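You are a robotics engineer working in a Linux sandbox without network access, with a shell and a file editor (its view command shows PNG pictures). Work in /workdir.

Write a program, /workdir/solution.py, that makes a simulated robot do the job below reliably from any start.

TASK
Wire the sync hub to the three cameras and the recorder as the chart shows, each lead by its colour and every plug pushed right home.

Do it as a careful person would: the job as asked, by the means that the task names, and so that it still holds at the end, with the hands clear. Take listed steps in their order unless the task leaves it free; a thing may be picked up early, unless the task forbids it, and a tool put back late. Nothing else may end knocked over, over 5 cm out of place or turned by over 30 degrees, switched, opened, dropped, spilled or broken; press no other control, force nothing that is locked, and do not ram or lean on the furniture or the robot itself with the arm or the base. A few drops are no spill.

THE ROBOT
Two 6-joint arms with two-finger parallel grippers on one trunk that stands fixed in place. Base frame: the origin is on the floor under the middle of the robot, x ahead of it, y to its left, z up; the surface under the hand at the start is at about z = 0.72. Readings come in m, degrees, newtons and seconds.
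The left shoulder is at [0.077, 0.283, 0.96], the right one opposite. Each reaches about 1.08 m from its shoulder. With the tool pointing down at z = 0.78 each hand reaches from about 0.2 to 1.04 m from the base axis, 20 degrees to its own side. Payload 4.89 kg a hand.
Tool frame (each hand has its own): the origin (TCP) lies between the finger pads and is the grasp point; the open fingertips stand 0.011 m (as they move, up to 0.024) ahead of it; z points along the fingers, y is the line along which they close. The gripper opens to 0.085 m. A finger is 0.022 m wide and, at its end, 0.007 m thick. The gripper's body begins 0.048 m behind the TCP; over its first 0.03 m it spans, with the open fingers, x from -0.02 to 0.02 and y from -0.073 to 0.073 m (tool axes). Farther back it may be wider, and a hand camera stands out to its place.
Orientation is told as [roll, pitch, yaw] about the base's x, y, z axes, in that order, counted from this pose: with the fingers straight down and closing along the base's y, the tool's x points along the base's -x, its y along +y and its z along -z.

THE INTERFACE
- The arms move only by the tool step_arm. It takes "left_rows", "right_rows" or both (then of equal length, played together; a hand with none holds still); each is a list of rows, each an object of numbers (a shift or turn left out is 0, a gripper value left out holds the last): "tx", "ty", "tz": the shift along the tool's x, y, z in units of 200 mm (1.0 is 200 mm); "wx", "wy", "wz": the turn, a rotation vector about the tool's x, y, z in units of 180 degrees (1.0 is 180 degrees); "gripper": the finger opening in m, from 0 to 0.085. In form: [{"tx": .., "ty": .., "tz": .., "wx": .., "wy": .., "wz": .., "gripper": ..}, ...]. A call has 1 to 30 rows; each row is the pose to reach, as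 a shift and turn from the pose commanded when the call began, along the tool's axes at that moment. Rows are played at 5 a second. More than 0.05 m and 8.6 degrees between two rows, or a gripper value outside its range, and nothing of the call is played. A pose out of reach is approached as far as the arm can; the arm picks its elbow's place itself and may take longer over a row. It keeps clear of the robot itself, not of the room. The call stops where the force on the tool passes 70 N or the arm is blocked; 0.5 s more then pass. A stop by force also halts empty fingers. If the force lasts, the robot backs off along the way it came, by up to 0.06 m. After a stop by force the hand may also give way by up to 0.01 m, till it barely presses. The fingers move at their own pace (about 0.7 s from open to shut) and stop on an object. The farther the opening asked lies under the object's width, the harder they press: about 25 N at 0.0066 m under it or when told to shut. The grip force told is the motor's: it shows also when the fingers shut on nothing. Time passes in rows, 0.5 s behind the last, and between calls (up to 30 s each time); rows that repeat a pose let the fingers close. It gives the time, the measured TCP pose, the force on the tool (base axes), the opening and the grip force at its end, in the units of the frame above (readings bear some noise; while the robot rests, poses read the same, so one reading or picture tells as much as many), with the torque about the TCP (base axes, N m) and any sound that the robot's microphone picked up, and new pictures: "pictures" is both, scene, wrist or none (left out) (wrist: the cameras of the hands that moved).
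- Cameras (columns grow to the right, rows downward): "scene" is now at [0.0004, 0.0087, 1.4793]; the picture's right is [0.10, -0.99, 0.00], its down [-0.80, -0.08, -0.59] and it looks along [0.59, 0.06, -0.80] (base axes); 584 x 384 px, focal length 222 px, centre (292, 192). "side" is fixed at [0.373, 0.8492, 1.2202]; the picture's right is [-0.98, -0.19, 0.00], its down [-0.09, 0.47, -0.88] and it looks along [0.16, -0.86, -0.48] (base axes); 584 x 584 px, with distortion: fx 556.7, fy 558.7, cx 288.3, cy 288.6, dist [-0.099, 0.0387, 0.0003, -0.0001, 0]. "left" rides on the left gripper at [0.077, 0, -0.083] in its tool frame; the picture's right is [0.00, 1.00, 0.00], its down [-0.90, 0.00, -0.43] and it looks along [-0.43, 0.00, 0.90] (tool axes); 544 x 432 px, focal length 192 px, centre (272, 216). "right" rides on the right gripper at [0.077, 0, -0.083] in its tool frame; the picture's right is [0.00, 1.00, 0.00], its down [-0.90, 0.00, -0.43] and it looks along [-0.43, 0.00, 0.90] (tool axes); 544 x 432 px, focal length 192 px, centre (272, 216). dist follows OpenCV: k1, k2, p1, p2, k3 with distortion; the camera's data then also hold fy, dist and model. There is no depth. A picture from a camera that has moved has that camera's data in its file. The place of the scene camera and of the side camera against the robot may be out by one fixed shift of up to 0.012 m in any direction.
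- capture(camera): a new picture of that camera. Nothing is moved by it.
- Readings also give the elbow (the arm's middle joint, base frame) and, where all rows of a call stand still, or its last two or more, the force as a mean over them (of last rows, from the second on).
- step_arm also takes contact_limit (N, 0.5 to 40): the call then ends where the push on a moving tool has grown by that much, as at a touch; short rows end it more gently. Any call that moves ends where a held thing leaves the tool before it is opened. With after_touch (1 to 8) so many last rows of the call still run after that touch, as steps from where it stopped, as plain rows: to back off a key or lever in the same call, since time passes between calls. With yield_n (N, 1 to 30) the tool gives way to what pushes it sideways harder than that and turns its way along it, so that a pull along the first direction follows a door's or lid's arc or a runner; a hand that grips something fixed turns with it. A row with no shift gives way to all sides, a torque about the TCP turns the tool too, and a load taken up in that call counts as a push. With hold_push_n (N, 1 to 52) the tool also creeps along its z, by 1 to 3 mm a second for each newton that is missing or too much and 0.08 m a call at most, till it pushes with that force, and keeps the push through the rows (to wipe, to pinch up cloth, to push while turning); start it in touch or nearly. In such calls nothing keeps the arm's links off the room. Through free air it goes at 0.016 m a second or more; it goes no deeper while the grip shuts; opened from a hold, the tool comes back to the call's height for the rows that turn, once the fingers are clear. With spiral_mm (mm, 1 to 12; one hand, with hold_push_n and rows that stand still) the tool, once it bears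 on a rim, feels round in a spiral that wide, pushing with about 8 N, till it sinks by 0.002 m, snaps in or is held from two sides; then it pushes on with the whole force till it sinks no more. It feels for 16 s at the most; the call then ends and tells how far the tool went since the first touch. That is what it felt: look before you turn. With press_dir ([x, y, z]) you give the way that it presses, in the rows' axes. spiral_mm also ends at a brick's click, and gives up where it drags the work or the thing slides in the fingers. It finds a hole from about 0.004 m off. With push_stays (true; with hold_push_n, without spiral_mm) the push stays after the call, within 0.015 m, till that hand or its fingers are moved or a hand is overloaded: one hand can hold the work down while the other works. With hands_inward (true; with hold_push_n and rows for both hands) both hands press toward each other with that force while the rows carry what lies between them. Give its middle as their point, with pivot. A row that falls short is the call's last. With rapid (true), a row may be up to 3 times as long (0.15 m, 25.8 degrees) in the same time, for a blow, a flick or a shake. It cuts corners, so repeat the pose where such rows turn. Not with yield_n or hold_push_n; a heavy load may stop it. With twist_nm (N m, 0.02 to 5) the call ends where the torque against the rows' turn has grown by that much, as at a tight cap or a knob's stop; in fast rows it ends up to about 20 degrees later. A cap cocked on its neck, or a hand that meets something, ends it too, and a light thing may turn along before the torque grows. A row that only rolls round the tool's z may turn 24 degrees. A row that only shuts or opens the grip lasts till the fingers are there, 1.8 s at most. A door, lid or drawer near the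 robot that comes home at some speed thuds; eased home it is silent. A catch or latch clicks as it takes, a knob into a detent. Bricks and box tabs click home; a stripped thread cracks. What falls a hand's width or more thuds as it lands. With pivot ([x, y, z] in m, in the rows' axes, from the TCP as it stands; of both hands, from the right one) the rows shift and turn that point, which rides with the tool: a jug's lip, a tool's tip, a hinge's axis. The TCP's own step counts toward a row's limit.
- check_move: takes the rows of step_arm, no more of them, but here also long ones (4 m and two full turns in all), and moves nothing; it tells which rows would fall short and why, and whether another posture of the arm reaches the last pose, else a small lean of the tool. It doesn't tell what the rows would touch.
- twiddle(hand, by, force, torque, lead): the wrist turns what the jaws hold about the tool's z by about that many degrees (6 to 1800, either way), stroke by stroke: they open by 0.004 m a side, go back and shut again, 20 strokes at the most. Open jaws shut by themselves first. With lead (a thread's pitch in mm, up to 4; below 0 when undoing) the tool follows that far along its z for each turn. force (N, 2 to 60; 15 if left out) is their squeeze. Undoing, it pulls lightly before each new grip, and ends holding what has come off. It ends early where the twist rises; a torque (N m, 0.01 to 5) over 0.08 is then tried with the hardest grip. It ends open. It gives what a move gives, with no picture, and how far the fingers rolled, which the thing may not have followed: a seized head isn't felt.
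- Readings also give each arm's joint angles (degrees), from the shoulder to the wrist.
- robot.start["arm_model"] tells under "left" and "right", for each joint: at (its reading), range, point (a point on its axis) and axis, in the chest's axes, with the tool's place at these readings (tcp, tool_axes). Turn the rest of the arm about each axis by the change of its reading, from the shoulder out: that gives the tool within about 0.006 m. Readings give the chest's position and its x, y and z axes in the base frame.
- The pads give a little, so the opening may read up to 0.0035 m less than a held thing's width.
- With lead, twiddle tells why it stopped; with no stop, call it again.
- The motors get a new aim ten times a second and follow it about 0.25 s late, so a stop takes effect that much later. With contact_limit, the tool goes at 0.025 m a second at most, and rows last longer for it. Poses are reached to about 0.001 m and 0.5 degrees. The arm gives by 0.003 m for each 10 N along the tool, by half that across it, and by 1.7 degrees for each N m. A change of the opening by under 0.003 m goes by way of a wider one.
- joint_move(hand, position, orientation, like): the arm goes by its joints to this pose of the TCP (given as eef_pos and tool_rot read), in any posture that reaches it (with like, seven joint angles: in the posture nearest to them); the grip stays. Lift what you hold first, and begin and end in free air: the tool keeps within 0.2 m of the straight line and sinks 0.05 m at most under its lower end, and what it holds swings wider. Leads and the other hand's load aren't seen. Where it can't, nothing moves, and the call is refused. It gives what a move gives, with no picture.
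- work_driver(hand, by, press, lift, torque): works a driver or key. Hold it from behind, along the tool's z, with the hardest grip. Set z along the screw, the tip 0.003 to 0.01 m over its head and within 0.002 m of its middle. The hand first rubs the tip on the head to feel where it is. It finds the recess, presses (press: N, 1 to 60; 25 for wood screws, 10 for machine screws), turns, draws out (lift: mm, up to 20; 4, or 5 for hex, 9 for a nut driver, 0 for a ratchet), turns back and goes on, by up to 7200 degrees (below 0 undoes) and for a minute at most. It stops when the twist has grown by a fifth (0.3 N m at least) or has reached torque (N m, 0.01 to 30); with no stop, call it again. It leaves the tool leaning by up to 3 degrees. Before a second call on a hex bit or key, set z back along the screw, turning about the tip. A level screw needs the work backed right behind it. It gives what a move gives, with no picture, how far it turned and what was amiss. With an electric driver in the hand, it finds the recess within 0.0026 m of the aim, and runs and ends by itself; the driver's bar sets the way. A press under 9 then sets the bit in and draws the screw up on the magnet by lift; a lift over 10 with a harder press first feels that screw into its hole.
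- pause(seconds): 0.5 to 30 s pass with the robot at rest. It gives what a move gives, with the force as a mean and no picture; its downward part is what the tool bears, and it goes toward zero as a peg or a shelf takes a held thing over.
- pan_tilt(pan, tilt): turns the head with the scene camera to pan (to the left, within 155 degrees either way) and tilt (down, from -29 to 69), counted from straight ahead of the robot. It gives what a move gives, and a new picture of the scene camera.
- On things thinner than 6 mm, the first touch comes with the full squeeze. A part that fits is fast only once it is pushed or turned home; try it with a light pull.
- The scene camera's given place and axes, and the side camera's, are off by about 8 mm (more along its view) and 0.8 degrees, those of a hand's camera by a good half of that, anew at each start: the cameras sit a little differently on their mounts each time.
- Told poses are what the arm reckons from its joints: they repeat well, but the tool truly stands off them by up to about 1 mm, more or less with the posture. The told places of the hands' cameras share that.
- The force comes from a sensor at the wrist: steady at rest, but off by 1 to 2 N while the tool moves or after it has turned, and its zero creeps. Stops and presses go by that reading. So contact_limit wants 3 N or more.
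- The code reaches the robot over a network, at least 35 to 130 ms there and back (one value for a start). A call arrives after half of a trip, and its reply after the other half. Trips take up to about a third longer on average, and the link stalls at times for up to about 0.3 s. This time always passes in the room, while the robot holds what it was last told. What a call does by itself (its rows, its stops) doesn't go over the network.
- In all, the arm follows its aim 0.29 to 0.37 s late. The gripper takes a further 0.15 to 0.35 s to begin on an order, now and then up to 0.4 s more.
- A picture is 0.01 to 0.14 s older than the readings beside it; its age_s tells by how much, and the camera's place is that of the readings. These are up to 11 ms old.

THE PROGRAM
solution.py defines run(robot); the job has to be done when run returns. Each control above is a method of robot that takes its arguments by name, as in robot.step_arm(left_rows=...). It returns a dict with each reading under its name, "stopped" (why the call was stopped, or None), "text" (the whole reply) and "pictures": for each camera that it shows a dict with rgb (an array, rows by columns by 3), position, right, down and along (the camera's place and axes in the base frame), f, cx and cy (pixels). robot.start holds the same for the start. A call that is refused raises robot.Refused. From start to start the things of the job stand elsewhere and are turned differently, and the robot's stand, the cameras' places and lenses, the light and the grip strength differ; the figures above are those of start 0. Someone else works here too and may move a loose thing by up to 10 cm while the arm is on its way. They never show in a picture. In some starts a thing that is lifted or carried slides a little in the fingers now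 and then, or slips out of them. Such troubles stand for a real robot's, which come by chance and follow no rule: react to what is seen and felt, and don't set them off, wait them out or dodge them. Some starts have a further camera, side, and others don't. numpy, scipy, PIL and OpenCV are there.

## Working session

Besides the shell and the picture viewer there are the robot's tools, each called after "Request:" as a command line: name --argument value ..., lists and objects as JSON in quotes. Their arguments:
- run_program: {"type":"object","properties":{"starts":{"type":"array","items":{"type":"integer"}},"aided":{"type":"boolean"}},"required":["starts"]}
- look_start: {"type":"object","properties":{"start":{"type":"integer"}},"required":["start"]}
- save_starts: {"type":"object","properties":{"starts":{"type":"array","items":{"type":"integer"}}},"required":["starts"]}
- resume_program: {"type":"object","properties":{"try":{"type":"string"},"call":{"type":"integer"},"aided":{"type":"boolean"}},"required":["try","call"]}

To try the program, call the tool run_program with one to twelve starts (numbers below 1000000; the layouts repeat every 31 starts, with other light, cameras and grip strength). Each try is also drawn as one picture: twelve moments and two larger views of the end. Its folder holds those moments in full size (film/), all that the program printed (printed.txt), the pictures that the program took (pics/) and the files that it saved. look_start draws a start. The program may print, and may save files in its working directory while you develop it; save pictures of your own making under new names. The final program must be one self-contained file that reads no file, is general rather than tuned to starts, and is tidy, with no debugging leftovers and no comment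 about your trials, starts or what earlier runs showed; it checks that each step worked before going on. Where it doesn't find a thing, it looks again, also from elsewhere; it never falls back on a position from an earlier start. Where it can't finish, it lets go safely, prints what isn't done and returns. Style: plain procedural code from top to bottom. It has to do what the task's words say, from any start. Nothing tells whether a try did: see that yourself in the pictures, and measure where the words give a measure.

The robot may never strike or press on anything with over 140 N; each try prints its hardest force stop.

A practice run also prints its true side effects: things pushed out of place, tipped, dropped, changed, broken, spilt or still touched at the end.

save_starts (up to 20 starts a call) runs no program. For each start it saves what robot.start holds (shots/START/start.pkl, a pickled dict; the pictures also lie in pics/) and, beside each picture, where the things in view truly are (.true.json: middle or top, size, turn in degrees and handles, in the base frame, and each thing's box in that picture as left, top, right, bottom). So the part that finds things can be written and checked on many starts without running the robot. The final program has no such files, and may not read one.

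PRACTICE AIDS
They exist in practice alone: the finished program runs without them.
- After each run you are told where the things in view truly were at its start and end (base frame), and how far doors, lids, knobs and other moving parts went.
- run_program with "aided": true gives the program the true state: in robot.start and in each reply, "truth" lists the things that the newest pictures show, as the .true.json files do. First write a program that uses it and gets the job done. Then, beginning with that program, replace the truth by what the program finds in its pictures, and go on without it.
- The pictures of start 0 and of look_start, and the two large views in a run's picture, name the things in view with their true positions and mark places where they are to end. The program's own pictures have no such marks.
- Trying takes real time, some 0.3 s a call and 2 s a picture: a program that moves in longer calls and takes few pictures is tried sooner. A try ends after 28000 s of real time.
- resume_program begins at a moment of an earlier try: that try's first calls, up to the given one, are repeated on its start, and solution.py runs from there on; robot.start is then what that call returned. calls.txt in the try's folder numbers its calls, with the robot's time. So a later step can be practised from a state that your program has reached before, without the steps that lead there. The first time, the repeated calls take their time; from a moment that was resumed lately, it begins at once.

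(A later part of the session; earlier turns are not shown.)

View /workdir/runs/038_start172/film.png

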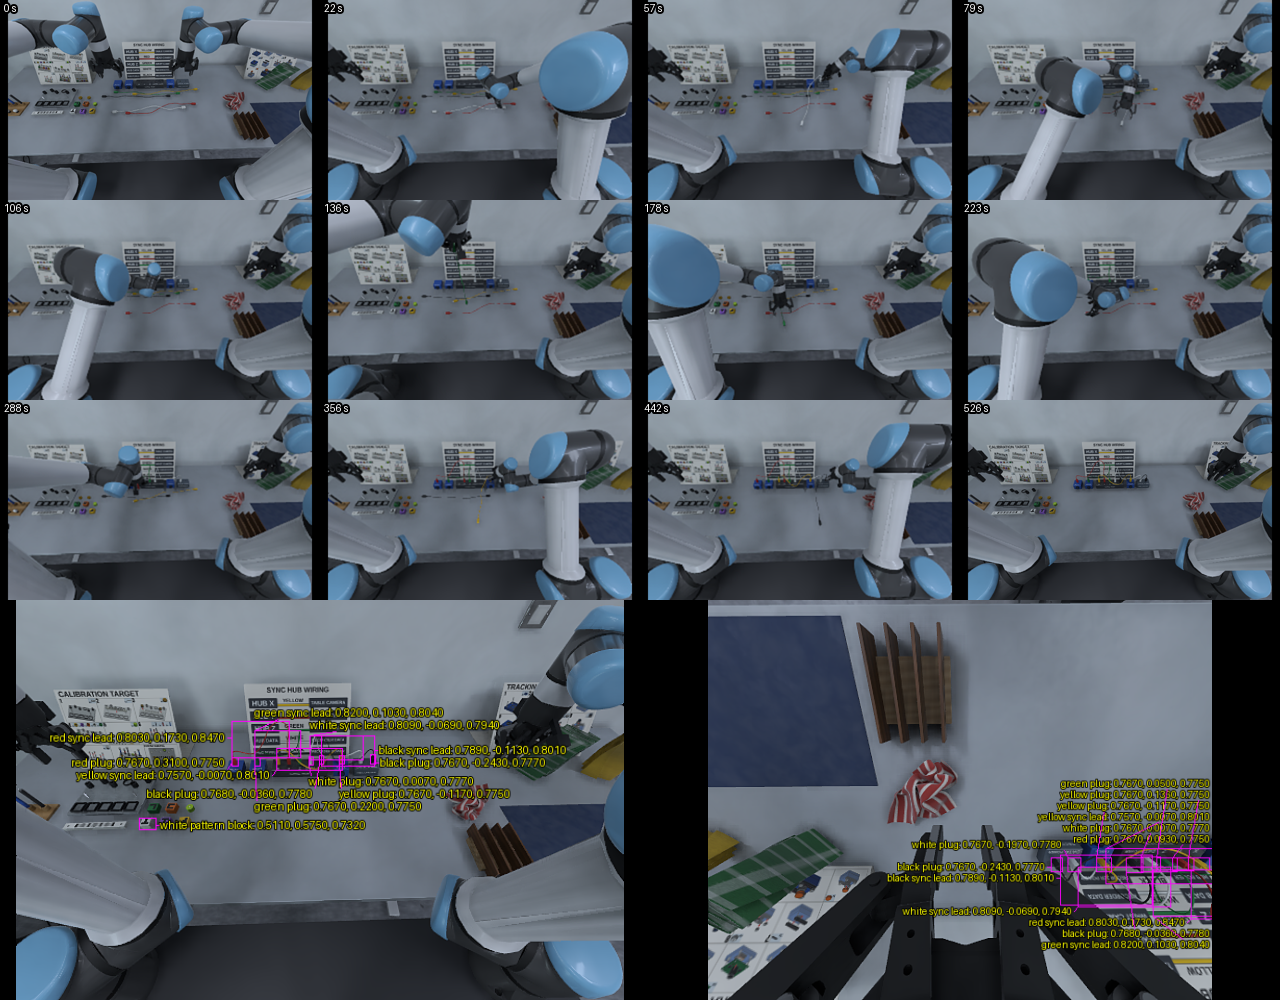

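Request:
run_program --starts '[174,175,176,177,178,179,180,181,182,183,184,185]'

```text
start 174: the program ran to its end; ended at 511 s after 263 calls; force stops 0; side effects: none; picture: runs/039_start174/film.png
truly, at the start (base frame, m): red sync lead middle [0.487, 0.004, 0.723]; red plug middle [0.476, 0.252, 0.727], turned 2.0 degrees; red plug middle [0.497, -0.245, 0.727], turned -178.0 degrees; white sync lead middle [0.56, 0.089, 0.723]; white plug middle [0.552, 0.336, 0.727], turned 2.0 degrees; white plug middle [0.57, -0.157, 0.727], turned -178.0 degrees; yellow sync lead middle [0.636, -0.096, 0.723]; yellow plug middle [0.668, 0.151, 0.727], turned -6.0 degrees; yellow plug middle [0.603, -0.343, 0.727], turned 172.0 degrees; black sync lead middle [0.653, 0.134, 0.723]; black plug middle [0.684, 0.378, 0.727], turned -8.0 degrees; black plug middle [0.625, -0.112, 0.727], turned 173.0 degrees; green sync lead middle [0.669, -0.003, 0.723]; green plug middle [0.684, 0.244, 0.727], turned 4.0 degrees; green plug middle [0.647, -0.251, 0.727], turned 176.0 degrees; round bubble level middle [0.575, 0.447, 0.729], turned 0.0 degrees
truly, at the end (base frame, m): red sync lead middle [0.806, 0.173, 0.841]; red plug middle [0.767, 0.31, 0.775], turned 59.0 degrees; red plug middle [0.767, 0.093, 0.775], turned 180.0 degrees; white sync lead middle [0.81, -0.071, 0.792]; white plug middle [0.767, 0.007, 0.777], turned 0.0 degrees; white plug middle [0.767, -0.197, 0.778], turned 179.0 degrees; yellow sync lead middle [0.835, 0.017, 0.838]; yellow plug middle [0.767, 0.136, 0.775], turned 0.0 degrees; yellow plug middle [0.767, -0.117, 0.775], turned 120.0 degrees; black sync lead middle [0.79, -0.109, 0.801]; black plug middle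 [0.767, -0.036, 0.777], turned -1.0 degrees; black plug middle [0.767, -0.243, 0.777], turned 119.0 degrees; green sync lead middle [0.817, 0.114, 0.79]; green plug middle [0.767, 0.05, 0.775], turned 180.0 degrees; green plug middle [0.767, 0.22, 0.775], turned 60.0 degrees; white pattern block middle [0.511, 0.575, 0.732], turned -90.0 degrees
All five leads are plugged in.

start 175: the program ran to its end; ended at 516 s after 272 calls; force stops 0; side effects: none; picture: runs/039_start175/film.png
truly, at the start (base frame, m): red sync lead middle [0.476, 0.038, 0.723]; red plug middle [0.497, 0.286, 0.727], turned -5.0 degrees; red plug middle [0.456, -0.21, 0.727], turned 175.0 degrees; white sync lead middle [0.549, 0.091, 0.723]; white plug middle [0.535, 0.337, 0.727], turned 3.0 degrees; white plug middle [0.564, -0.155, 0.727], turned -177.0 degrees; yellow sync lead middle [0.602, 0.03, 0.723]; yellow plug middle [0.591, 0.279, 0.727], turned 3.0 degrees; yellow plug middle [0.615, -0.219, 0.727], turned -177.0 degrees; black sync lead middle [0.655, 0.212, 0.723]; black plug middle [0.69, 0.456, 0.727], turned -8.0 degrees; black plug middle [0.62, -0.032, 0.727], turned 172.0 degrees; green sync lead middle [0.718, -0.004, 0.723]; green plug middle [0.709, 0.245, 0.727], turned 2.0 degrees; green plug middle [0.726, -0.252, 0.727], turned -178.0 degrees; round bubble level middle [0.575, 0.497, 0.729], turned 0.0 degrees
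truly, at the end (base frame, m): red sync lead middle [0.839, 0.232, 0.833]; red plug middle [0.767, 0.36, 0.775], turned 59.0 degrees; red plug middle [0.767, 0.143, 0.775], turned -180.0 degrees; white sync lead middle [0.81, -0.021, 0.787]; white plug middle [0.767, 0.057, 0.778], turned 1.0 degrees; white plug middle [0.767, -0.147, 0.778], turned -180.0 degrees; yellow sync lead middle [0.836, 0.068, 0.833]; yellow plug middle [0.767, 0.186, 0.775], turned 1.0 degrees; yellow plug middle [0.767, -0.067, 0.775], turned 121.0 degrees; black sync lead middle [0.793, -0.054, 0.821]; black plug middle [0.767, 0.014, 0.777], turned 0.0 degrees; black plug middle [0.767, -0.193, 0.777], turned 121.0 degrees; green sync lead middle [0.829, 0.162, 0.805]; green plug middle [0.767, 0.27, 0.775], turned 60.0 degrees; green plug middle [0.767, 0.1, 0.775], turned -179.0 degrees; white pattern block middle [0.511, 0.625, 0.732], turned -90.0 degrees
All five leads are plugged in.

start 176: the program ran to its end; ended at 547 s after 274 calls; force stops 0; side effects: none; picture: runs/039_start176/film.png
truly, at the start (base frame, m): red sync lead middle [0.468, 0.018, 0.723]; red plug middle [0.454, 0.267, 0.727], turned 3.0 degrees; red plug middle [0.482, -0.23, 0.727], turned -177.0 degrees; white sync lead middle [0.588, 0.049, 0.723]; white plug middle [0.613, 0.294, 0.727], turned -5.0 degrees; white plug middle [0.567, -0.196, 0.727], turned 175.0 degrees; yellow sync lead middle [0.61, -0.048, 0.723]; yellow plug middle [0.617, 0.201, 0.727], turned -1.0 degrees; yellow plug middle [0.611, -0.298, 0.727], turned -179.0 degrees; black sync lead middle [0.65, 0.099, 0.723]; black plug middle [0.679, 0.344, 0.727], turned -7.0 degrees; black plug middle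 [0.621, -0.146, 0.727], turned 173.0 degrees; green sync lead middle [0.714, 0.102, 0.723]; green plug middle [0.724, 0.352, 0.727], turned -4.0 degrees; green plug middle [0.711, -0.146, 0.727], turned 179.0 degrees; yellow pattern block middle [0.511, 0.397, 0.732], turned -86.0 degrees
truly, at the end (base frame, m): red sync lead middle [0.826, 0.125, 0.814]; red plug middle [0.767, 0.26, 0.775], turned 59.0 degrees; red plug middle [0.767, 0.043, 0.775], turned 180.0 degrees; white sync lead middle [0.809, -0.12, 0.794]; white plug middle [0.767, -0.043, 0.778], turned 0.0 degrees; white plug middle [0.767, -0.247, 0.778], turned -179.0 degrees; yellow sync lead middle [0.773, -0.027, 0.838]; yellow plug middle [0.767, 0.086, 0.775], turned 0.0 degrees; yellow plug middle [0.767, -0.167, 0.775], turned 121.0 degrees; black sync lead middle [0.784, -0.16, 0.813]; black plug middle [0.767, -0.086, 0.777], turned -1.0 degrees; black plug middle [0.767, -0.293, 0.777], turned 121.0 degrees; green sync lead middle [0.815, 0.065, 0.788]; green plug middle [0.767, 0.0, 0.775], turned -180.0 degrees; green plug middle [0.767, 0.17, 0.775], turned 60.0 degrees; white pattern block middle [0.511, 0.525, 0.732], turned -90.0 degrees
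All five leads are plugged in.

start 177: the program ran to its end; ended at 510 s after 271 calls; force stops 0; side effects: none; picture: runs/039_start177/film.png
truly, at the start (base frame, m): red sync lead middle [0.483, 0.062, 0.723]; red plug middle [0.484, 0.311, 0.727], turned 0.0 degrees; red plug middle [0.482, -0.187, 0.727], turned 180.0 degrees; white sync lead middle [0.537, -0.003, 0.723]; white plug middle [0.534, 0.244, 0.727], turned 1.0 degrees; white plug middle [0.541, -0.249, 0.727], turned -179.0 degrees; yellow sync lead middle [0.602, 0.028, 0.723]; yellow plug middle [0.611, 0.277, 0.727], turned -2.0 degrees; yellow plug middle [0.594, -0.221, 0.727], turned 178.0 degrees; black sync lead middle [0.696, 0.065, 0.724]; black plug middle [0.685, 0.308, 0.727], turned 10.0 degrees; black plug middle [0.662, -0.177, 0.728], turned 159.0 degrees; green sync lead middle [0.684, -0.086, 0.724]; green plug middle [0.639, 0.148, 0.727], turned 28.0 degrees; green plug middle [0.682, -0.331, 0.727], turned -179.0 degrees; round bubble level middle [0.575, 0.397, 0.729], turned 0.0 degrees
truly, at the end (base frame, m): red sync lead middle [0.834, 0.127, 0.83]; red plug middle [0.767, 0.26, 0.775], turned 59.0 degrees; red plug middle [0.767, 0.043, 0.775], turned -180.0 degrees; white sync lead middle [0.809, -0.121, 0.788]; white plug middle [0.767, -0.043, 0.777], turned 0.0 degrees; white plug middle [0.767, -0.247, 0.777], turned -179.0 degrees; yellow sync lead middle [0.836, -0.032, 0.841]; yellow plug middle [0.767, 0.086, 0.775], turned 0.0 degrees; yellow plug middle [0.767, -0.167, 0.775], turned 121.0 degrees; black sync lead middle [0.791, -0.175, 0.827]; black plug middle [0.767, -0.293, 0.777], turned -59.0 degrees; black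 plug middle [0.767, -0.086, 0.777], turned 89.0 degrees; green sync lead middle [0.825, 0.058, 0.803]; green plug middle [0.767, 0.17, 0.775], turned 60.0 degrees; green plug middle [0.767, 0.0, 0.775], turned -179.0 degrees; white pattern block middle [0.511, 0.525, 0.732], turned -90.0 degrees
All five leads are plugged in.

start 178: the program ran to its end; ended at 548 s after 263 calls; force stops 0; side effects: none; picture: runs/039_start178/film.png
truly, at the start (base frame, m): red sync lead middle [0.588, -0.263, 0.723]; red plug middle [0.601, -0.015, 0.727], turned -3.0 degrees; red plug middle [0.574, -0.512, 0.727], turned 177.0 degrees; white sync lead middle [0.696, -0.156, 0.723]; white plug middle [0.719, 0.087, 0.727], turned -8.0 degrees; white plug middle [0.667, -0.397, 0.728], turned 176.0 degrees; yellow sync lead middle [0.673, -0.288, 0.724]; yellow plug middle [0.713, -0.047, 0.728], turned -19.0 degrees; yellow plug middle [0.642, -0.533, 0.727], turned 174.0 degrees; black sync lead middle [0.766, -0.118, 0.723]; black plug middle [0.781, 0.127, 0.727], turned -7.0 degrees; black plug middle [0.751, -0.364, 0.727], turned 176.0 degrees; green sync lead middle [0.773, -0.239, 0.723]; green plug middle [0.802, 0.009, 0.727], turned -14.0 degrees; green plug middle [0.76, -0.487, 0.727], turned 177.0 degrees; yellow pattern block middle [0.611, 0.197, 0.732], turned -86.0 degrees
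truly, at the end (base frame, m): red sync lead middle [0.907, -0.077, 0.84]; red plug middle [0.867, 0.06, 0.775], turned 59.0 degrees; red plug middle [0.867, -0.157, 0.775], turned -179.0 degrees; white sync lead middle [0.91, -0.333, 0.79]; white plug middle [0.867, -0.447, 0.778], turned 180.0 degrees; white plug middle [0.867, -0.243, 0.778], turned -1.0 degrees; yellow sync lead middle [0.936, -0.232, 0.838]; yellow plug middle [0.867, -0.114, 0.775], turned -1.0 degrees; yellow plug middle [0.867, -0.367, 0.775], turned 120.0 degrees; black sync lead middle [0.89, -0.361, 0.798]; black plug middle [0.867, -0.286, 0.777], turned 1.0 degrees; black plug middle [0.867, -0.493, 0.777], turned 121.0 degrees; green sync lead middle [0.919, -0.139, 0.793]; green plug middle [0.867, -0.2, 0.775], turned 179.0 degrees; green plug middle [0.867, -0.03, 0.775], turned 60.0 degrees; white pattern block middle [0.611, 0.325, 0.732], turned -90.0 degrees
All five leads are plugged in.

start 179: the program ran to its end; ended at 538 s after 272 calls; force stops 0; side effects: none; picture: runs/039_start179/film.png
truly, at the start (base frame, m): red sync lead middle [0.488, -0.031, 0.723]; red plug middle [0.459, 0.216, 0.727], turned 7.0 degrees; red plug middle [0.517, -0.279, 0.727], turned -173.0 degrees; white sync lead middle [0.547, 0.014, 0.723]; white plug middle [0.53, 0.26, 0.727], turned 4.0 degrees; white plug middle [0.566, -0.231, 0.727], turned -176.0 degrees; yellow sync lead middle [0.628, -0.022, 0.723]; yellow plug middle [0.631, 0.225, 0.727], turned -8.0 degrees; yellow plug middle [0.649, -0.27, 0.727], turned -174.0 degrees; black sync lead middle [0.606, 0.086, 0.723]; black plug middle [0.61, 0.333, 0.727], turned 1.0 degrees; black plug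 middle [0.597, -0.161, 0.727], turned 174.0 degrees; green sync lead middle [0.684, 0.005, 0.723]; green plug middle [0.693, 0.253, 0.727], turned -9.0 degrees; green plug middle [0.621, -0.227, 0.728], turned 147.0 degrees; round bubble level middle [0.575, 0.447, 0.729], turned 0.0 degrees
truly, at the end (base frame, m): red sync lead middle [0.807, 0.173, 0.841]; red plug middle [0.767, 0.31, 0.775], turned 59.0 degrees; red plug middle [0.767, 0.093, 0.775], turned 179.0 degrees; white sync lead middle [0.81, -0.073, 0.788]; white plug middle [0.767, 0.007, 0.777], turned 0.0 degrees; white plug middle [0.767, -0.197, 0.778], turned 179.0 degrees; yellow sync lead middle [0.834, 0.018, 0.835]; yellow plug middle [0.767, 0.136, 0.775], turned 0.0 degrees; yellow plug middle [0.767, -0.117, 0.775], turned 119.0 degrees; black sync lead middle [0.79, -0.108, 0.801]; black plug middle [0.767, -0.036, 0.777], turned 0.0 degrees; black plug middle [0.767, -0.243, 0.777], turned 120.0 degrees; green sync lead middle [0.824, 0.107, 0.805]; green plug middle [0.767, 0.05, 0.775], turned -180.0 degrees; green plug middle [0.767, 0.22, 0.775], turned 59.0 degrees; white pattern block middle [0.511, 0.575, 0.732], turned -90.0 degrees
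All five leads are plugged in.

start 180: the program ran to its end; ended at 555 s after 285 calls; force stops 0; side effects: none; picture: runs/039_start180/film.png
truly, at the start (base frame, m): red sync lead middle [0.473, 0.028, 0.723]; red plug middle [0.501, 0.275, 0.727], turned -6.0 degrees; red plug middle [0.446, -0.22, 0.727], turned 174.0 degrees; white sync lead middle [0.567, -0.026, 0.723]; white plug middle [0.544, 0.219, 0.727], turned 6.0 degrees; white plug middle [0.592, -0.271, 0.727], turned -174.0 degrees; yellow sync lead middle [0.65, 0.122, 0.724]; yellow plug middle [0.703, 0.363, 0.727], turned -11.0 degrees; yellow plug middle [0.593, -0.119, 0.727], turned 170.0 degrees; black sync lead middle [0.626, 0.053, 0.723]; black plug middle [0.625, 0.299, 0.727], turned 1.0 degrees; black plug middle [0.631, -0.194, 0.727], turned 178.0 degrees; green sync lead middle [0.676, 0.022, 0.724]; green plug middle [0.645, 0.267, 0.727], turned 11.0 degrees; green plug middle [0.659, -0.225, 0.727], turned 172.0 degrees; round bubble level middle [0.575, 0.447, 0.729], turned 0.0 degrees
truly, at the end (base frame, m): red sync lead middle [0.835, 0.179, 0.83]; red plug middle [0.767, 0.31, 0.775], turned 60.0 degrees; red plug middle [0.767, 0.093, 0.775], turned 180.0 degrees; white sync lead middle [0.811, -0.073, 0.788]; white plug middle [0.767, 0.007, 0.778], turned 1.0 degrees; white plug middle [0.767, -0.197, 0.777], turned 180.0 degrees; yellow sync lead middle [0.833, 0.02, 0.829]; yellow plug middle [0.767, 0.136, 0.775], turned -1.0 degrees; yellow plug middle [0.767, -0.117, 0.775], turned 121.0 degrees; black sync lead middle [0.787, -0.111, 0.802]; black plug middle [0.767, -0.036, 0.777], turned 0.0 degrees; black plug middle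 [0.767, -0.243, 0.777], turned 120.0 degrees; green sync lead middle [0.824, 0.105, 0.807]; green plug middle [0.767, 0.05, 0.775], turned 180.0 degrees; green plug middle [0.767, 0.22, 0.775], turned 59.0 degrees; white pattern block middle [0.511, 0.575, 0.732], turned -90.0 degrees
All five leads are plugged in.

start 181: the program ran to its end; ended at 895 s after 445 calls; force stops 0; side effects: none; picture: runs/039_start181/film.png
truly, at the start (base frame, m): red sync lead middle [0.497, 0.083, 0.724]; red plug middle [0.48, 0.331, 0.727], turned 4.0 degrees; red plug middle [0.496, -0.166, 0.727], turned -178.0 degrees; white sync lead middle [0.507, 0.005, 0.723]; white plug middle [0.453, 0.243, 0.727], turned 7.0 degrees; white plug middle [0.562, -0.233, 0.727], turned -168.0 degrees; yellow sync lead middle [0.6, -0.128, 0.723]; yellow plug middle [0.607, 0.121, 0.727], turned -1.0 degrees; yellow plug middle [0.595, -0.377, 0.727], turned 179.0 degrees; black sync lead middle [0.651, 0.067, 0.723]; black plug middle [0.659, 0.314, 0.727], turned -2.0 degrees; black plug middle [0.643, -0.179, 0.727], turned 178.0 degrees; green sync lead middle [0.694, -0.035, 0.723]; green plug middle [0.667, 0.213, 0.727], turned 6.0 degrees; green plug middle [0.719, -0.283, 0.727], turned -174.0 degrees; round bubble level middle [0.575, 0.397, 0.729], turned 0.0 degrees
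truly, at the end (base frame, m): red sync lead middle [0.826, 0.127, 0.811]; red plug middle [0.767, 0.26, 0.775], turned 60.0 degrees; red plug middle [0.767, 0.043, 0.775], turned -180.0 degrees; white sync lead middle [0.781, -0.174, 0.791]; white plug middle [0.767, -0.043, 0.778], turned 0.0 degrees; white plug middle [0.767, -0.247, 0.777], turned 180.0 degrees; yellow sync lead middle [0.829, -0.023, 0.826]; yellow plug middle [0.767, 0.086, 0.775], turned 1.0 degrees; yellow plug middle [0.767, -0.167, 0.775], turned 121.0 degrees; black sync lead middle [0.831, -0.168, 0.816]; black plug middle [0.767, -0.086, 0.777], turned 0.0 degrees; black plug middle [0.767, -0.293, 0.777], turned 121.0 degrees; green sync lead middle [0.82, 0.057, 0.8]; green plug middle [0.767, 0.0, 0.775], turned -180.0 degrees; green plug middle [0.767, 0.17, 0.775], turned 59.0 degrees; white pattern block middle [0.511, 0.525, 0.732], turned -90.0 degrees
All five leads are plugged in.

start 182: the program ran to its end; ended at 527 s after 262 calls; force stops 0; side effects: none; picture: runs/039_start182/film.png
truly, at the start (base frame, m): red sync lead middle [0.552, -0.239, 0.723]; red plug middle [0.575, 0.009, 0.727], turned -5.0 degrees; red plug middle [0.529, -0.487, 0.727], turned 175.0 degrees; white sync lead middle [0.605, -0.15, 0.723]; white plug middle [0.622, 0.096, 0.727], turned -4.0 degrees; white plug middle [0.589, -0.396, 0.727], turned 176.0 degrees; yellow sync lead middle [0.641, -0.058, 0.723]; yellow plug middle [0.636, 0.191, 0.727], turned 1.0 degrees; yellow plug middle [0.647, -0.307, 0.727], turned -179.0 degrees; black sync lead middle [0.715, -0.079, 0.724]; black plug middle [0.72, 0.167, 0.727], turned 1.0 degrees; black plug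 middle [0.73, -0.324, 0.727], turned -177.0 degrees; green sync lead middle [0.726, -0.229, 0.723]; green plug middle [0.748, 0.013, 0.727], turned 8.0 degrees; green plug middle [0.697, -0.473, 0.727], turned 180.0 degrees; yellow pattern block middle [0.561, 0.247, 0.732], turned -86.0 degrees
truly, at the end (base frame, m): red sync lead middle [0.856, -0.027, 0.842]; red plug middle [0.817, 0.11, 0.775], turned 59.0 degrees; red plug middle [0.817, -0.107, 0.775], turned 180.0 degrees; white sync lead middle [0.858, -0.272, 0.791]; white plug middle [0.817, -0.193, 0.777], turned 0.0 degrees; white plug middle [0.818, -0.397, 0.778], turned 179.0 degrees; yellow sync lead middle [0.884, -0.182, 0.841]; yellow plug middle [0.817, -0.064, 0.775], turned -1.0 degrees; yellow plug middle [0.817, -0.317, 0.775], turned 121.0 degrees; black sync lead middle [0.845, -0.305, 0.825]; black plug middle [0.817, -0.236, 0.777], turned 0.0 degrees; black plug middle [0.817, -0.443, 0.777], turned 121.0 degrees; green sync lead middle [0.869, -0.088, 0.796]; green plug middle [0.817, -0.15, 0.775], turned 180.0 degrees; green plug middle [0.817, 0.02, 0.775], turned 60.0 degrees; white pattern block middle [0.561, 0.375, 0.732], turned -90.0 degrees
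All five leads are plugged in.

start 183: the program ran to its end; ended at 535 s after 272 calls; force stops 0; side effects: none; picture: runs/039_start183/film.png
truly, at the start (base frame, m): red sync lead middle [0.506, -0.033, 0.723]; red plug middle [0.463, 0.212, 0.727], turned 10.0 degrees; red plug middle [0.549, -0.278, 0.727], turned -170.0 degrees; white sync lead middle [0.575, 0.13, 0.723]; white plug middle [0.573, 0.377, 0.727], turned 1.0 degrees; white plug middle [0.579, -0.116, 0.727], turned -179.0 degrees; yellow sync lead middle [0.601, 0.015, 0.723]; yellow plug middle [0.586, 0.263, 0.727], turned 3.0 degrees; yellow plug middle [0.617, -0.234, 0.727], turned -177.0 degrees; black sync lead middle [0.661, 0.173, 0.723]; black plug middle [0.679, 0.418, 0.727], turned -7.0 degrees; black plug middle [0.643, -0.073, 0.727], turned 176.0 degrees; green sync lead middle [0.702, 0.041, 0.723]; green plug middle [0.713, 0.289, 0.727], turned -12.0 degrees; green plug middle [0.718, -0.206, 0.727], turned -176.0 degrees; yellow pattern block middle [0.511, 0.497, 0.732], turned -86.0 degrees
truly, at the end (base frame, m): red sync lead middle [0.834, 0.228, 0.83]; red plug middle [0.767, 0.36, 0.775], turned 59.0 degrees; red plug middle [0.767, 0.143, 0.775], turned 179.0 degrees; white sync lead middle [0.809, -0.022, 0.788]; white plug middle [0.767, 0.057, 0.777], turned 0.0 degrees; white plug middle [0.767, -0.147, 0.778], turned -180.0 degrees; yellow sync lead middle [0.835, 0.069, 0.836]; yellow plug middle [0.767, 0.186, 0.775], turned 0.0 degrees; yellow plug middle [0.767, -0.067, 0.775], turned 120.0 degrees; black sync lead middle [0.787, -0.061, 0.799]; black plug middle [0.767, 0.014, 0.777], turned -1.0 degrees; black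 plug middle [0.767, -0.193, 0.777], turned 120.0 degrees; green sync lead middle [0.828, 0.161, 0.809]; green plug middle [0.767, 0.27, 0.775], turned 59.0 degrees; green plug middle [0.767, 0.1, 0.775], turned 179.0 degrees; white pattern block middle [0.511, 0.625, 0.732], turned -90.0 degrees
All five leads are plugged in.

start 184: the program ran to its end; ended at 479 s after 262 calls; force stops 0; side effects: none; picture: runs/039_start184/film.png
truly, at the start (base frame, m): red sync lead middle [0.463, -0.004, 0.723]; red plug middle [0.504, 0.241, 0.727], turned -9.0 degrees; red plug middle [0.423, -0.25, 0.727], turned 171.0 degrees; white sync lead middle [0.602, -0.017, 0.723]; white plug middle [0.563, 0.227, 0.727], turned 10.0 degrees; white plug middle [0.661, -0.255, 0.728], turned -159.0 degrees; yellow sync lead middle [0.675, -0.138, 0.724]; yellow plug middle [0.717, 0.104, 0.727], turned 0.0 degrees; yellow plug middle [0.608, -0.376, 0.727], turned 169.0 degrees; black sync lead middle [0.685, 0.116, 0.723]; black plug middle [0.713, 0.359, 0.727], turned -7.0 degrees; black plug middle [0.652, -0.128, 0.727], turned 177.0 degrees; green sync lead middle [0.675, 0.023, 0.724]; green plug middle [0.667, 0.271, 0.727], turned 0.0 degrees; green plug middle [0.677, -0.221, 0.727], turned 168.0 degrees; round bubble level middle [0.575, 0.397, 0.729], turned 0.0 degrees
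truly, at the end (base frame, m): red sync lead middle [0.835, 0.131, 0.822]; red plug middle [0.767, 0.26, 0.775], turned 59.0 degrees; red plug middle [0.767, 0.043, 0.775], turned 180.0 degrees; white sync lead middle [0.817, -0.124, 0.781]; white plug middle [0.767, -0.247, 0.778], turned 178.0 degrees; white plug middle [0.767, -0.043, 0.778], turned 1.0 degrees; yellow sync lead middle [0.834, -0.033, 0.823]; yellow plug middle [0.767, 0.086, 0.775], turned 0.0 degrees; yellow plug middle [0.767, -0.167, 0.775], turned 120.0 degrees; black sync lead middle [0.793, -0.16, 0.82]; black plug middle [0.767, -0.086, 0.777], turned 0.0 degrees; black plug middle [0.767, -0.293, 0.777], turned 121.0 degrees; green sync lead middle [0.829, 0.065, 0.8]; green plug middle [0.767, 0.17, 0.775], turned 59.0 degrees; green plug middle [0.767, 0.0, 0.775], turned 180.0 degrees; white pattern block middle [0.511, 0.525, 0.732], turned -90.0 degrees
All five leads are plugged in.

start 185: the program ran to its end; ended at 532 s after 264 calls; force stops 0; side effects: none; picture: runs/039_start185/film.png
truly, at the start (base frame, m): red sync lead middle [0.558, -0.022, 0.723]; red plug middle [0.57, 0.227, 0.727], turned -3.0 degrees; red plug middle [0.545, -0.271, 0.727], turned 177.0 degrees; white sync lead middle [0.513, 0.051, 0.723]; white plug middle [0.543, 0.296, 0.727], turned -7.0 degrees; white plug middle [0.485, -0.194, 0.727], turned 173.0 degrees; yellow sync lead middle [0.68, 0.193, 0.724]; yellow plug middle [0.729, 0.433, 0.727], turned -4.0 degrees; yellow plug middle [0.616, -0.042, 0.727], turned 173.0 degrees; black sync lead middle [0.688, 0.153, 0.724]; black plug middle [0.68, 0.398, 0.727], turned 0.0 degrees; black plug middle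 [0.665, -0.091, 0.727], turned 168.0 degrees; green sync lead middle [0.684, 0.068, 0.723]; green plug middle [0.696, 0.307, 0.728], turned 16.0 degrees; green plug middle [0.641, -0.174, 0.727], turned 176.0 degrees; round bubble level middle [0.575, 0.497, 0.729], turned 0.0 degrees
truly, at the end (base frame, m): red sync lead middle [0.826, 0.226, 0.811]; red plug middle [0.767, 0.143, 0.775], turned 180.0 degrees; red plug middle [0.767, 0.36, 0.775], turned 60.0 degrees; white sync lead middle [0.813, -0.019, 0.787]; white plug middle [0.767, -0.147, 0.778], turned 179.0 degrees; white plug middle [0.767, 0.057, 0.778], turned 0.0 degrees; yellow sync lead middle [0.828, 0.063, 0.823]; yellow plug middle [0.767, 0.186, 0.775], turned 0.0 degrees; yellow plug middle [0.767, -0.067, 0.775], turned 31.0 degrees; black sync lead middle [0.746, -0.092, 0.797]; black plug middle [0.767, 0.014, 0.777], turned 0.0 degrees; black plug middle [0.767, -0.193, 0.777], turned 30.0 degrees; green sync lead middle [0.814, 0.157, 0.783]; green plug middle [0.767, 0.1, 0.775], turned -180.0 degrees; green plug middle [0.767, 0.27, 0.775], turned 60.0 degrees; white pattern block middle [0.511, 0.625, 0.732], turned -90.0 degrees
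All five leads are plugged in.
```

```bash
cd /workdir; python3 tools/segs.py '039_*' | cut -c1-300; ls runs/039_start181; head -c 600 runs/039_start181/calls.txt; ls runs/039_start181/pics | grep -c png; cat tools/pics.py; cat tools/segs.py; grep -il "thud" runs/03[89]_*/*.txt
```

```text
039_start174 25/53 24/44 27/60 24/41 25/58 24/42 25/53 24/41 26/57 23/45
039_start175 25/54 24/43 11/20(p1@65) 25/51 24/40 25/52 24/40 25/50 24/44 26/53 23/47
039_start176 26/60 24/46 11/22(p1@66) 26/60 24/43 25/53 24/43 25/57 24/46 26/53 23/44
039_start177 25/53 24/43 11/20(p1@65) 25/52 24/40 25/51 24/46 25/50 24/47 25/51 23/41
039_start178 26/57 24/46 26/61 24/44 25/60 24/45 25/59 24/52 26/54 23/50
039_start179 25/55 24/42 36/85 24/41 25/55 24/49 25/52 24/41 26/51 23/47
039_start180 13/20(p2@16) 25/52 24/41 36/85 24/41 25/51 24/42 25/52 24/49 26/55 23/48
039_start181 25/61 24/46 11/21(p1@65) 27/54 51/100 25/51 24/43 25/52 34/76 32/71(p4@262) 24/42 5/8(p1@318) 23/57(p1@329) 93/191
039_start182 25/59 24/48 26/61 24/42 25/52 24/42 25/51 24/49 26/56 23/49
039_start183 25/54 24/45 11/22(p1@65) 25/50 24/52 25/51 24/48 25/51 24/42 26/53 23/47
039_start184 26/55 24/40 25/49 24/41 25/49 24/40 25/51 24/40 26/50 23/44
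039_start185 27/61 24/45 26/55 24/44 26/55 24/49 25/53 24/44 25/57 23/48
calls.txt
film
film.png
pics
printed.txt
solution.py
1 3.6 s step_arm
2 3.6 s capture
3 7.5 s step_arm
4 7.6 s capture
5 7.6 s capture
6 9.6 s step_arm
7 9.7 s capture
8 9.7 s capture
9 12.4 s step_arm
10 12.5 s capture
11 12.6 s capture
12 15.1 s step_arm
13 15.1 s capture
14 15.2 s capture
15 18.6 s step_arm
16 18.6 s capture
17 18.7 s capture
18 23.4 s step_arm
19 23.5 s capture
20 25.3 s step_arm
21 25.3 s capture
22 27.0 s step_arm
23 28.6 s step_arm
24 30.1 s step_arm
25 34.3 s step_arm
26 39.0 s step_arm
27 44.2 s step_arm
28 47.0 s step_arm
29 47.0 s capture
30 48.8 s step_arm
31 61.5 s step_arm
32 63.2 s step_arm
33 65.6 s step_arm
34 682
# pics.py run cols scale n...  (n = capture number from 1) -> v/a.png
import sys,glob,os,cv2,numpy as np
F=sorted([f for f in glob.glob('/workdir/runs/'+sys.argv[1]+'/pics/*.png') if not os.path.basename(f).startswith('000_')],key=lambda f:int(os.path.basename(f).split('_')[0]))
cols=int(sys.argv[2]);s=float(sys.argv[3]);ims=[]
for a in sys.argv[4:]:
    im=cv2.resize(np.ascontiguousarray(cv2.imread(F[int(a)-1])[::-1,::-1]),(int(544*s),int(432*s)),interpolation=cv2.INTER_CUBIC if s>1 else cv2.INTER_AREA)
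    cv2.putText(im,a+' '+os.path.basename(F[int(a)-1]),(3,14),0,0.5,(0,255,255),1);ims.append(im)
while len(ims)%cols: ims.append(ims[0]*0)
cv2.imwrite('/workdir/v/a.png',np.vstack([np.hstack(ims[i:i+cols]) for i in range(0,len(ims),cols)]))
# segments between surveys in final-build runs: calls/seconds (pictures)
import sys,glob
for run in sorted(glob.glob('/workdir/runs/'+sys.argv[1])):
    C=[l.split() for l in open(run+'/calls.txt') if l[0].isdigit()]
    k=[i for i in range(len(C)-1) if C[i][3]==C[i+1][3]=='capture']+[len(C)-1]
    print(run[14:],' '.join('%d/%.0f'%(b-a,float(C[b][1])-float(C[a][1]))+('' if (n:=sum(c[3]=='capture' for c in C[a+2:b]))==3 else '(p%d@%d)'%(n,a+1)) for a,b in zip(k,k[1:]) if b-a>4))
```

```bash
cd /workdir && awk '$4=="capture"{n++; if($1>=255) printf "%d:call%d(t%d) ", n,$1,$2}' runs/039_start181/calls.txt; echo; N=$(awk '$4=="capture"{n++; if($1>=262) printf "%d ", n}' runs/039_start181/calls.txt); python3 tools/pics.py 039_start181 5 0.6 $N
```

```text
53:call262(t521) 54:call263(t521) 55:call265(t526) 56:call267(t528) 57:call276(t551) 58:call282(t563) 59:call294(t592) 60:call295(t592) 61:call297(t596) 62:call299(t598) 63:call306(t612) 64:call318(t635) 65:call319(t635) 66:call321(t639) 67:call323(t642) 68:call324(t642) 69:call326(t644) 70:call327(t645) 71:call329(t647) 72:call330(t647) 73:call340(t677) 74:call352(t704) 75:call353(t704) 76:call355(t709) 77:call357(t711) 78:call364(t727) 
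```

View /workdir/v/a.png

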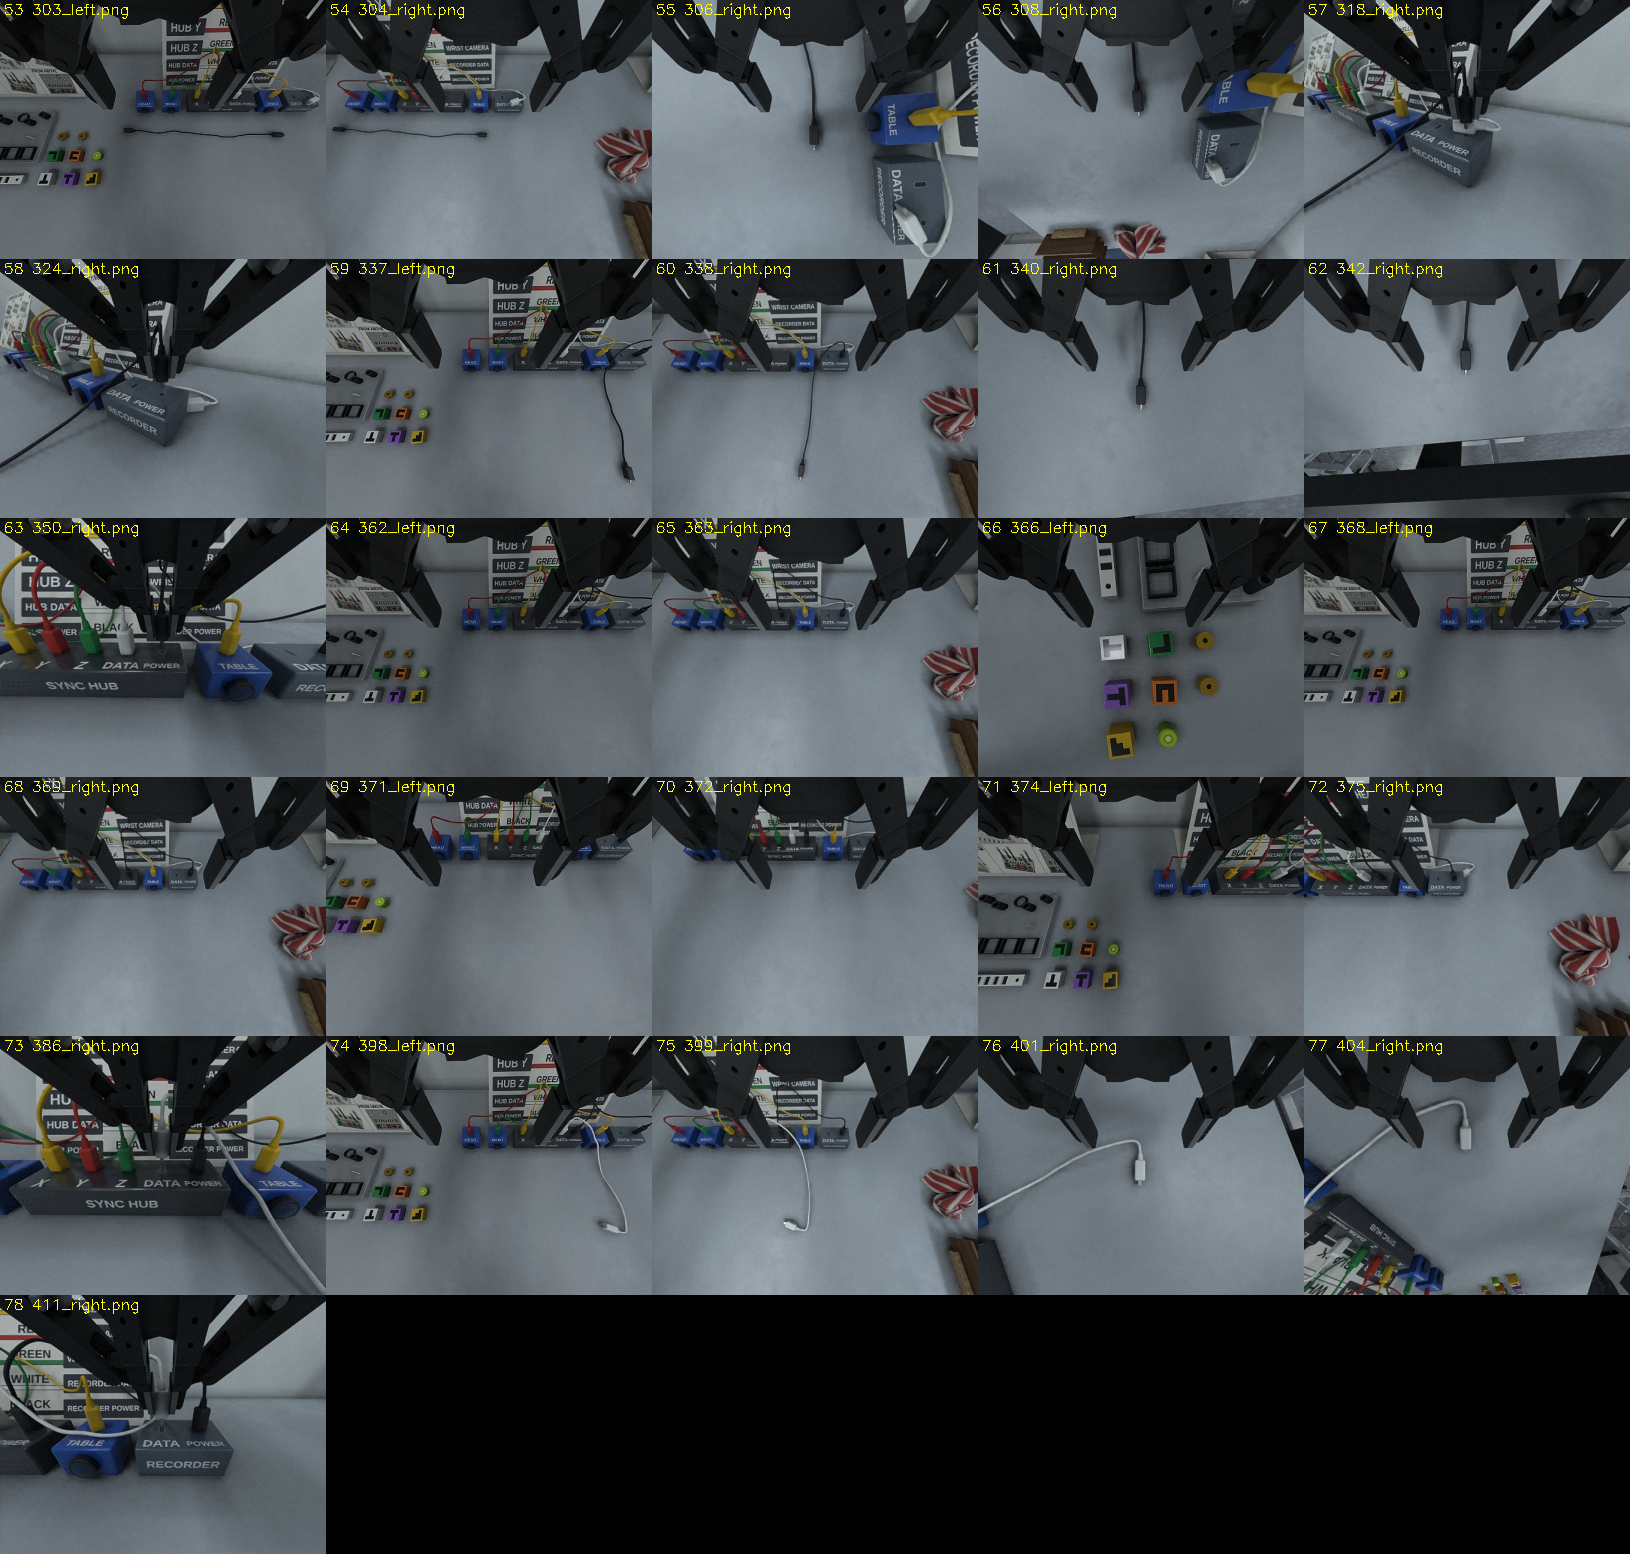

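```bash
cd /workdir && awk '$4=="capture"{n++; if($1>=16 && $1<=160) printf "%d:call%d(t%d) ", n,$1,$2}' runs/039_start181/calls.txt; echo; python3 tools/pics.py 039_start181 4 0.75 11 14 15 16 19 20 21 22 23 24 25 26 27 28 29 32 34; ls runs/039_start181/film
```

```text
10:call16(t18) 11:call17(t18) 12:call19(t23) 13:call21(t25) 14:call29(t47) 15:call41(t79) 16:call42(t79) 17:call44(t83) 18:call46(t84) 19:call53(t98) 20:call65(t125) 21:call66(t125) 22:call68(t130) 23:call76(t146) 24:call77(t146) 25:call79(t150) 26:call81(t152) 27:call91(t176) 28:call103(t199) 29:call104(t199) 30:call106(t202) 31:call108(t204) 32:call115(t218) 33:call154(t299) 34:call155(t299) 35:call157(t303) 36:call159(t305) 
00_0s.png
01_34s.png
02_73s.png
03_115s.png
04_163s.png
05_208s.png
06_291s.png
07_364s.png
08_511s.png
09_711s.png
10_791s.png
11_895s.png
```

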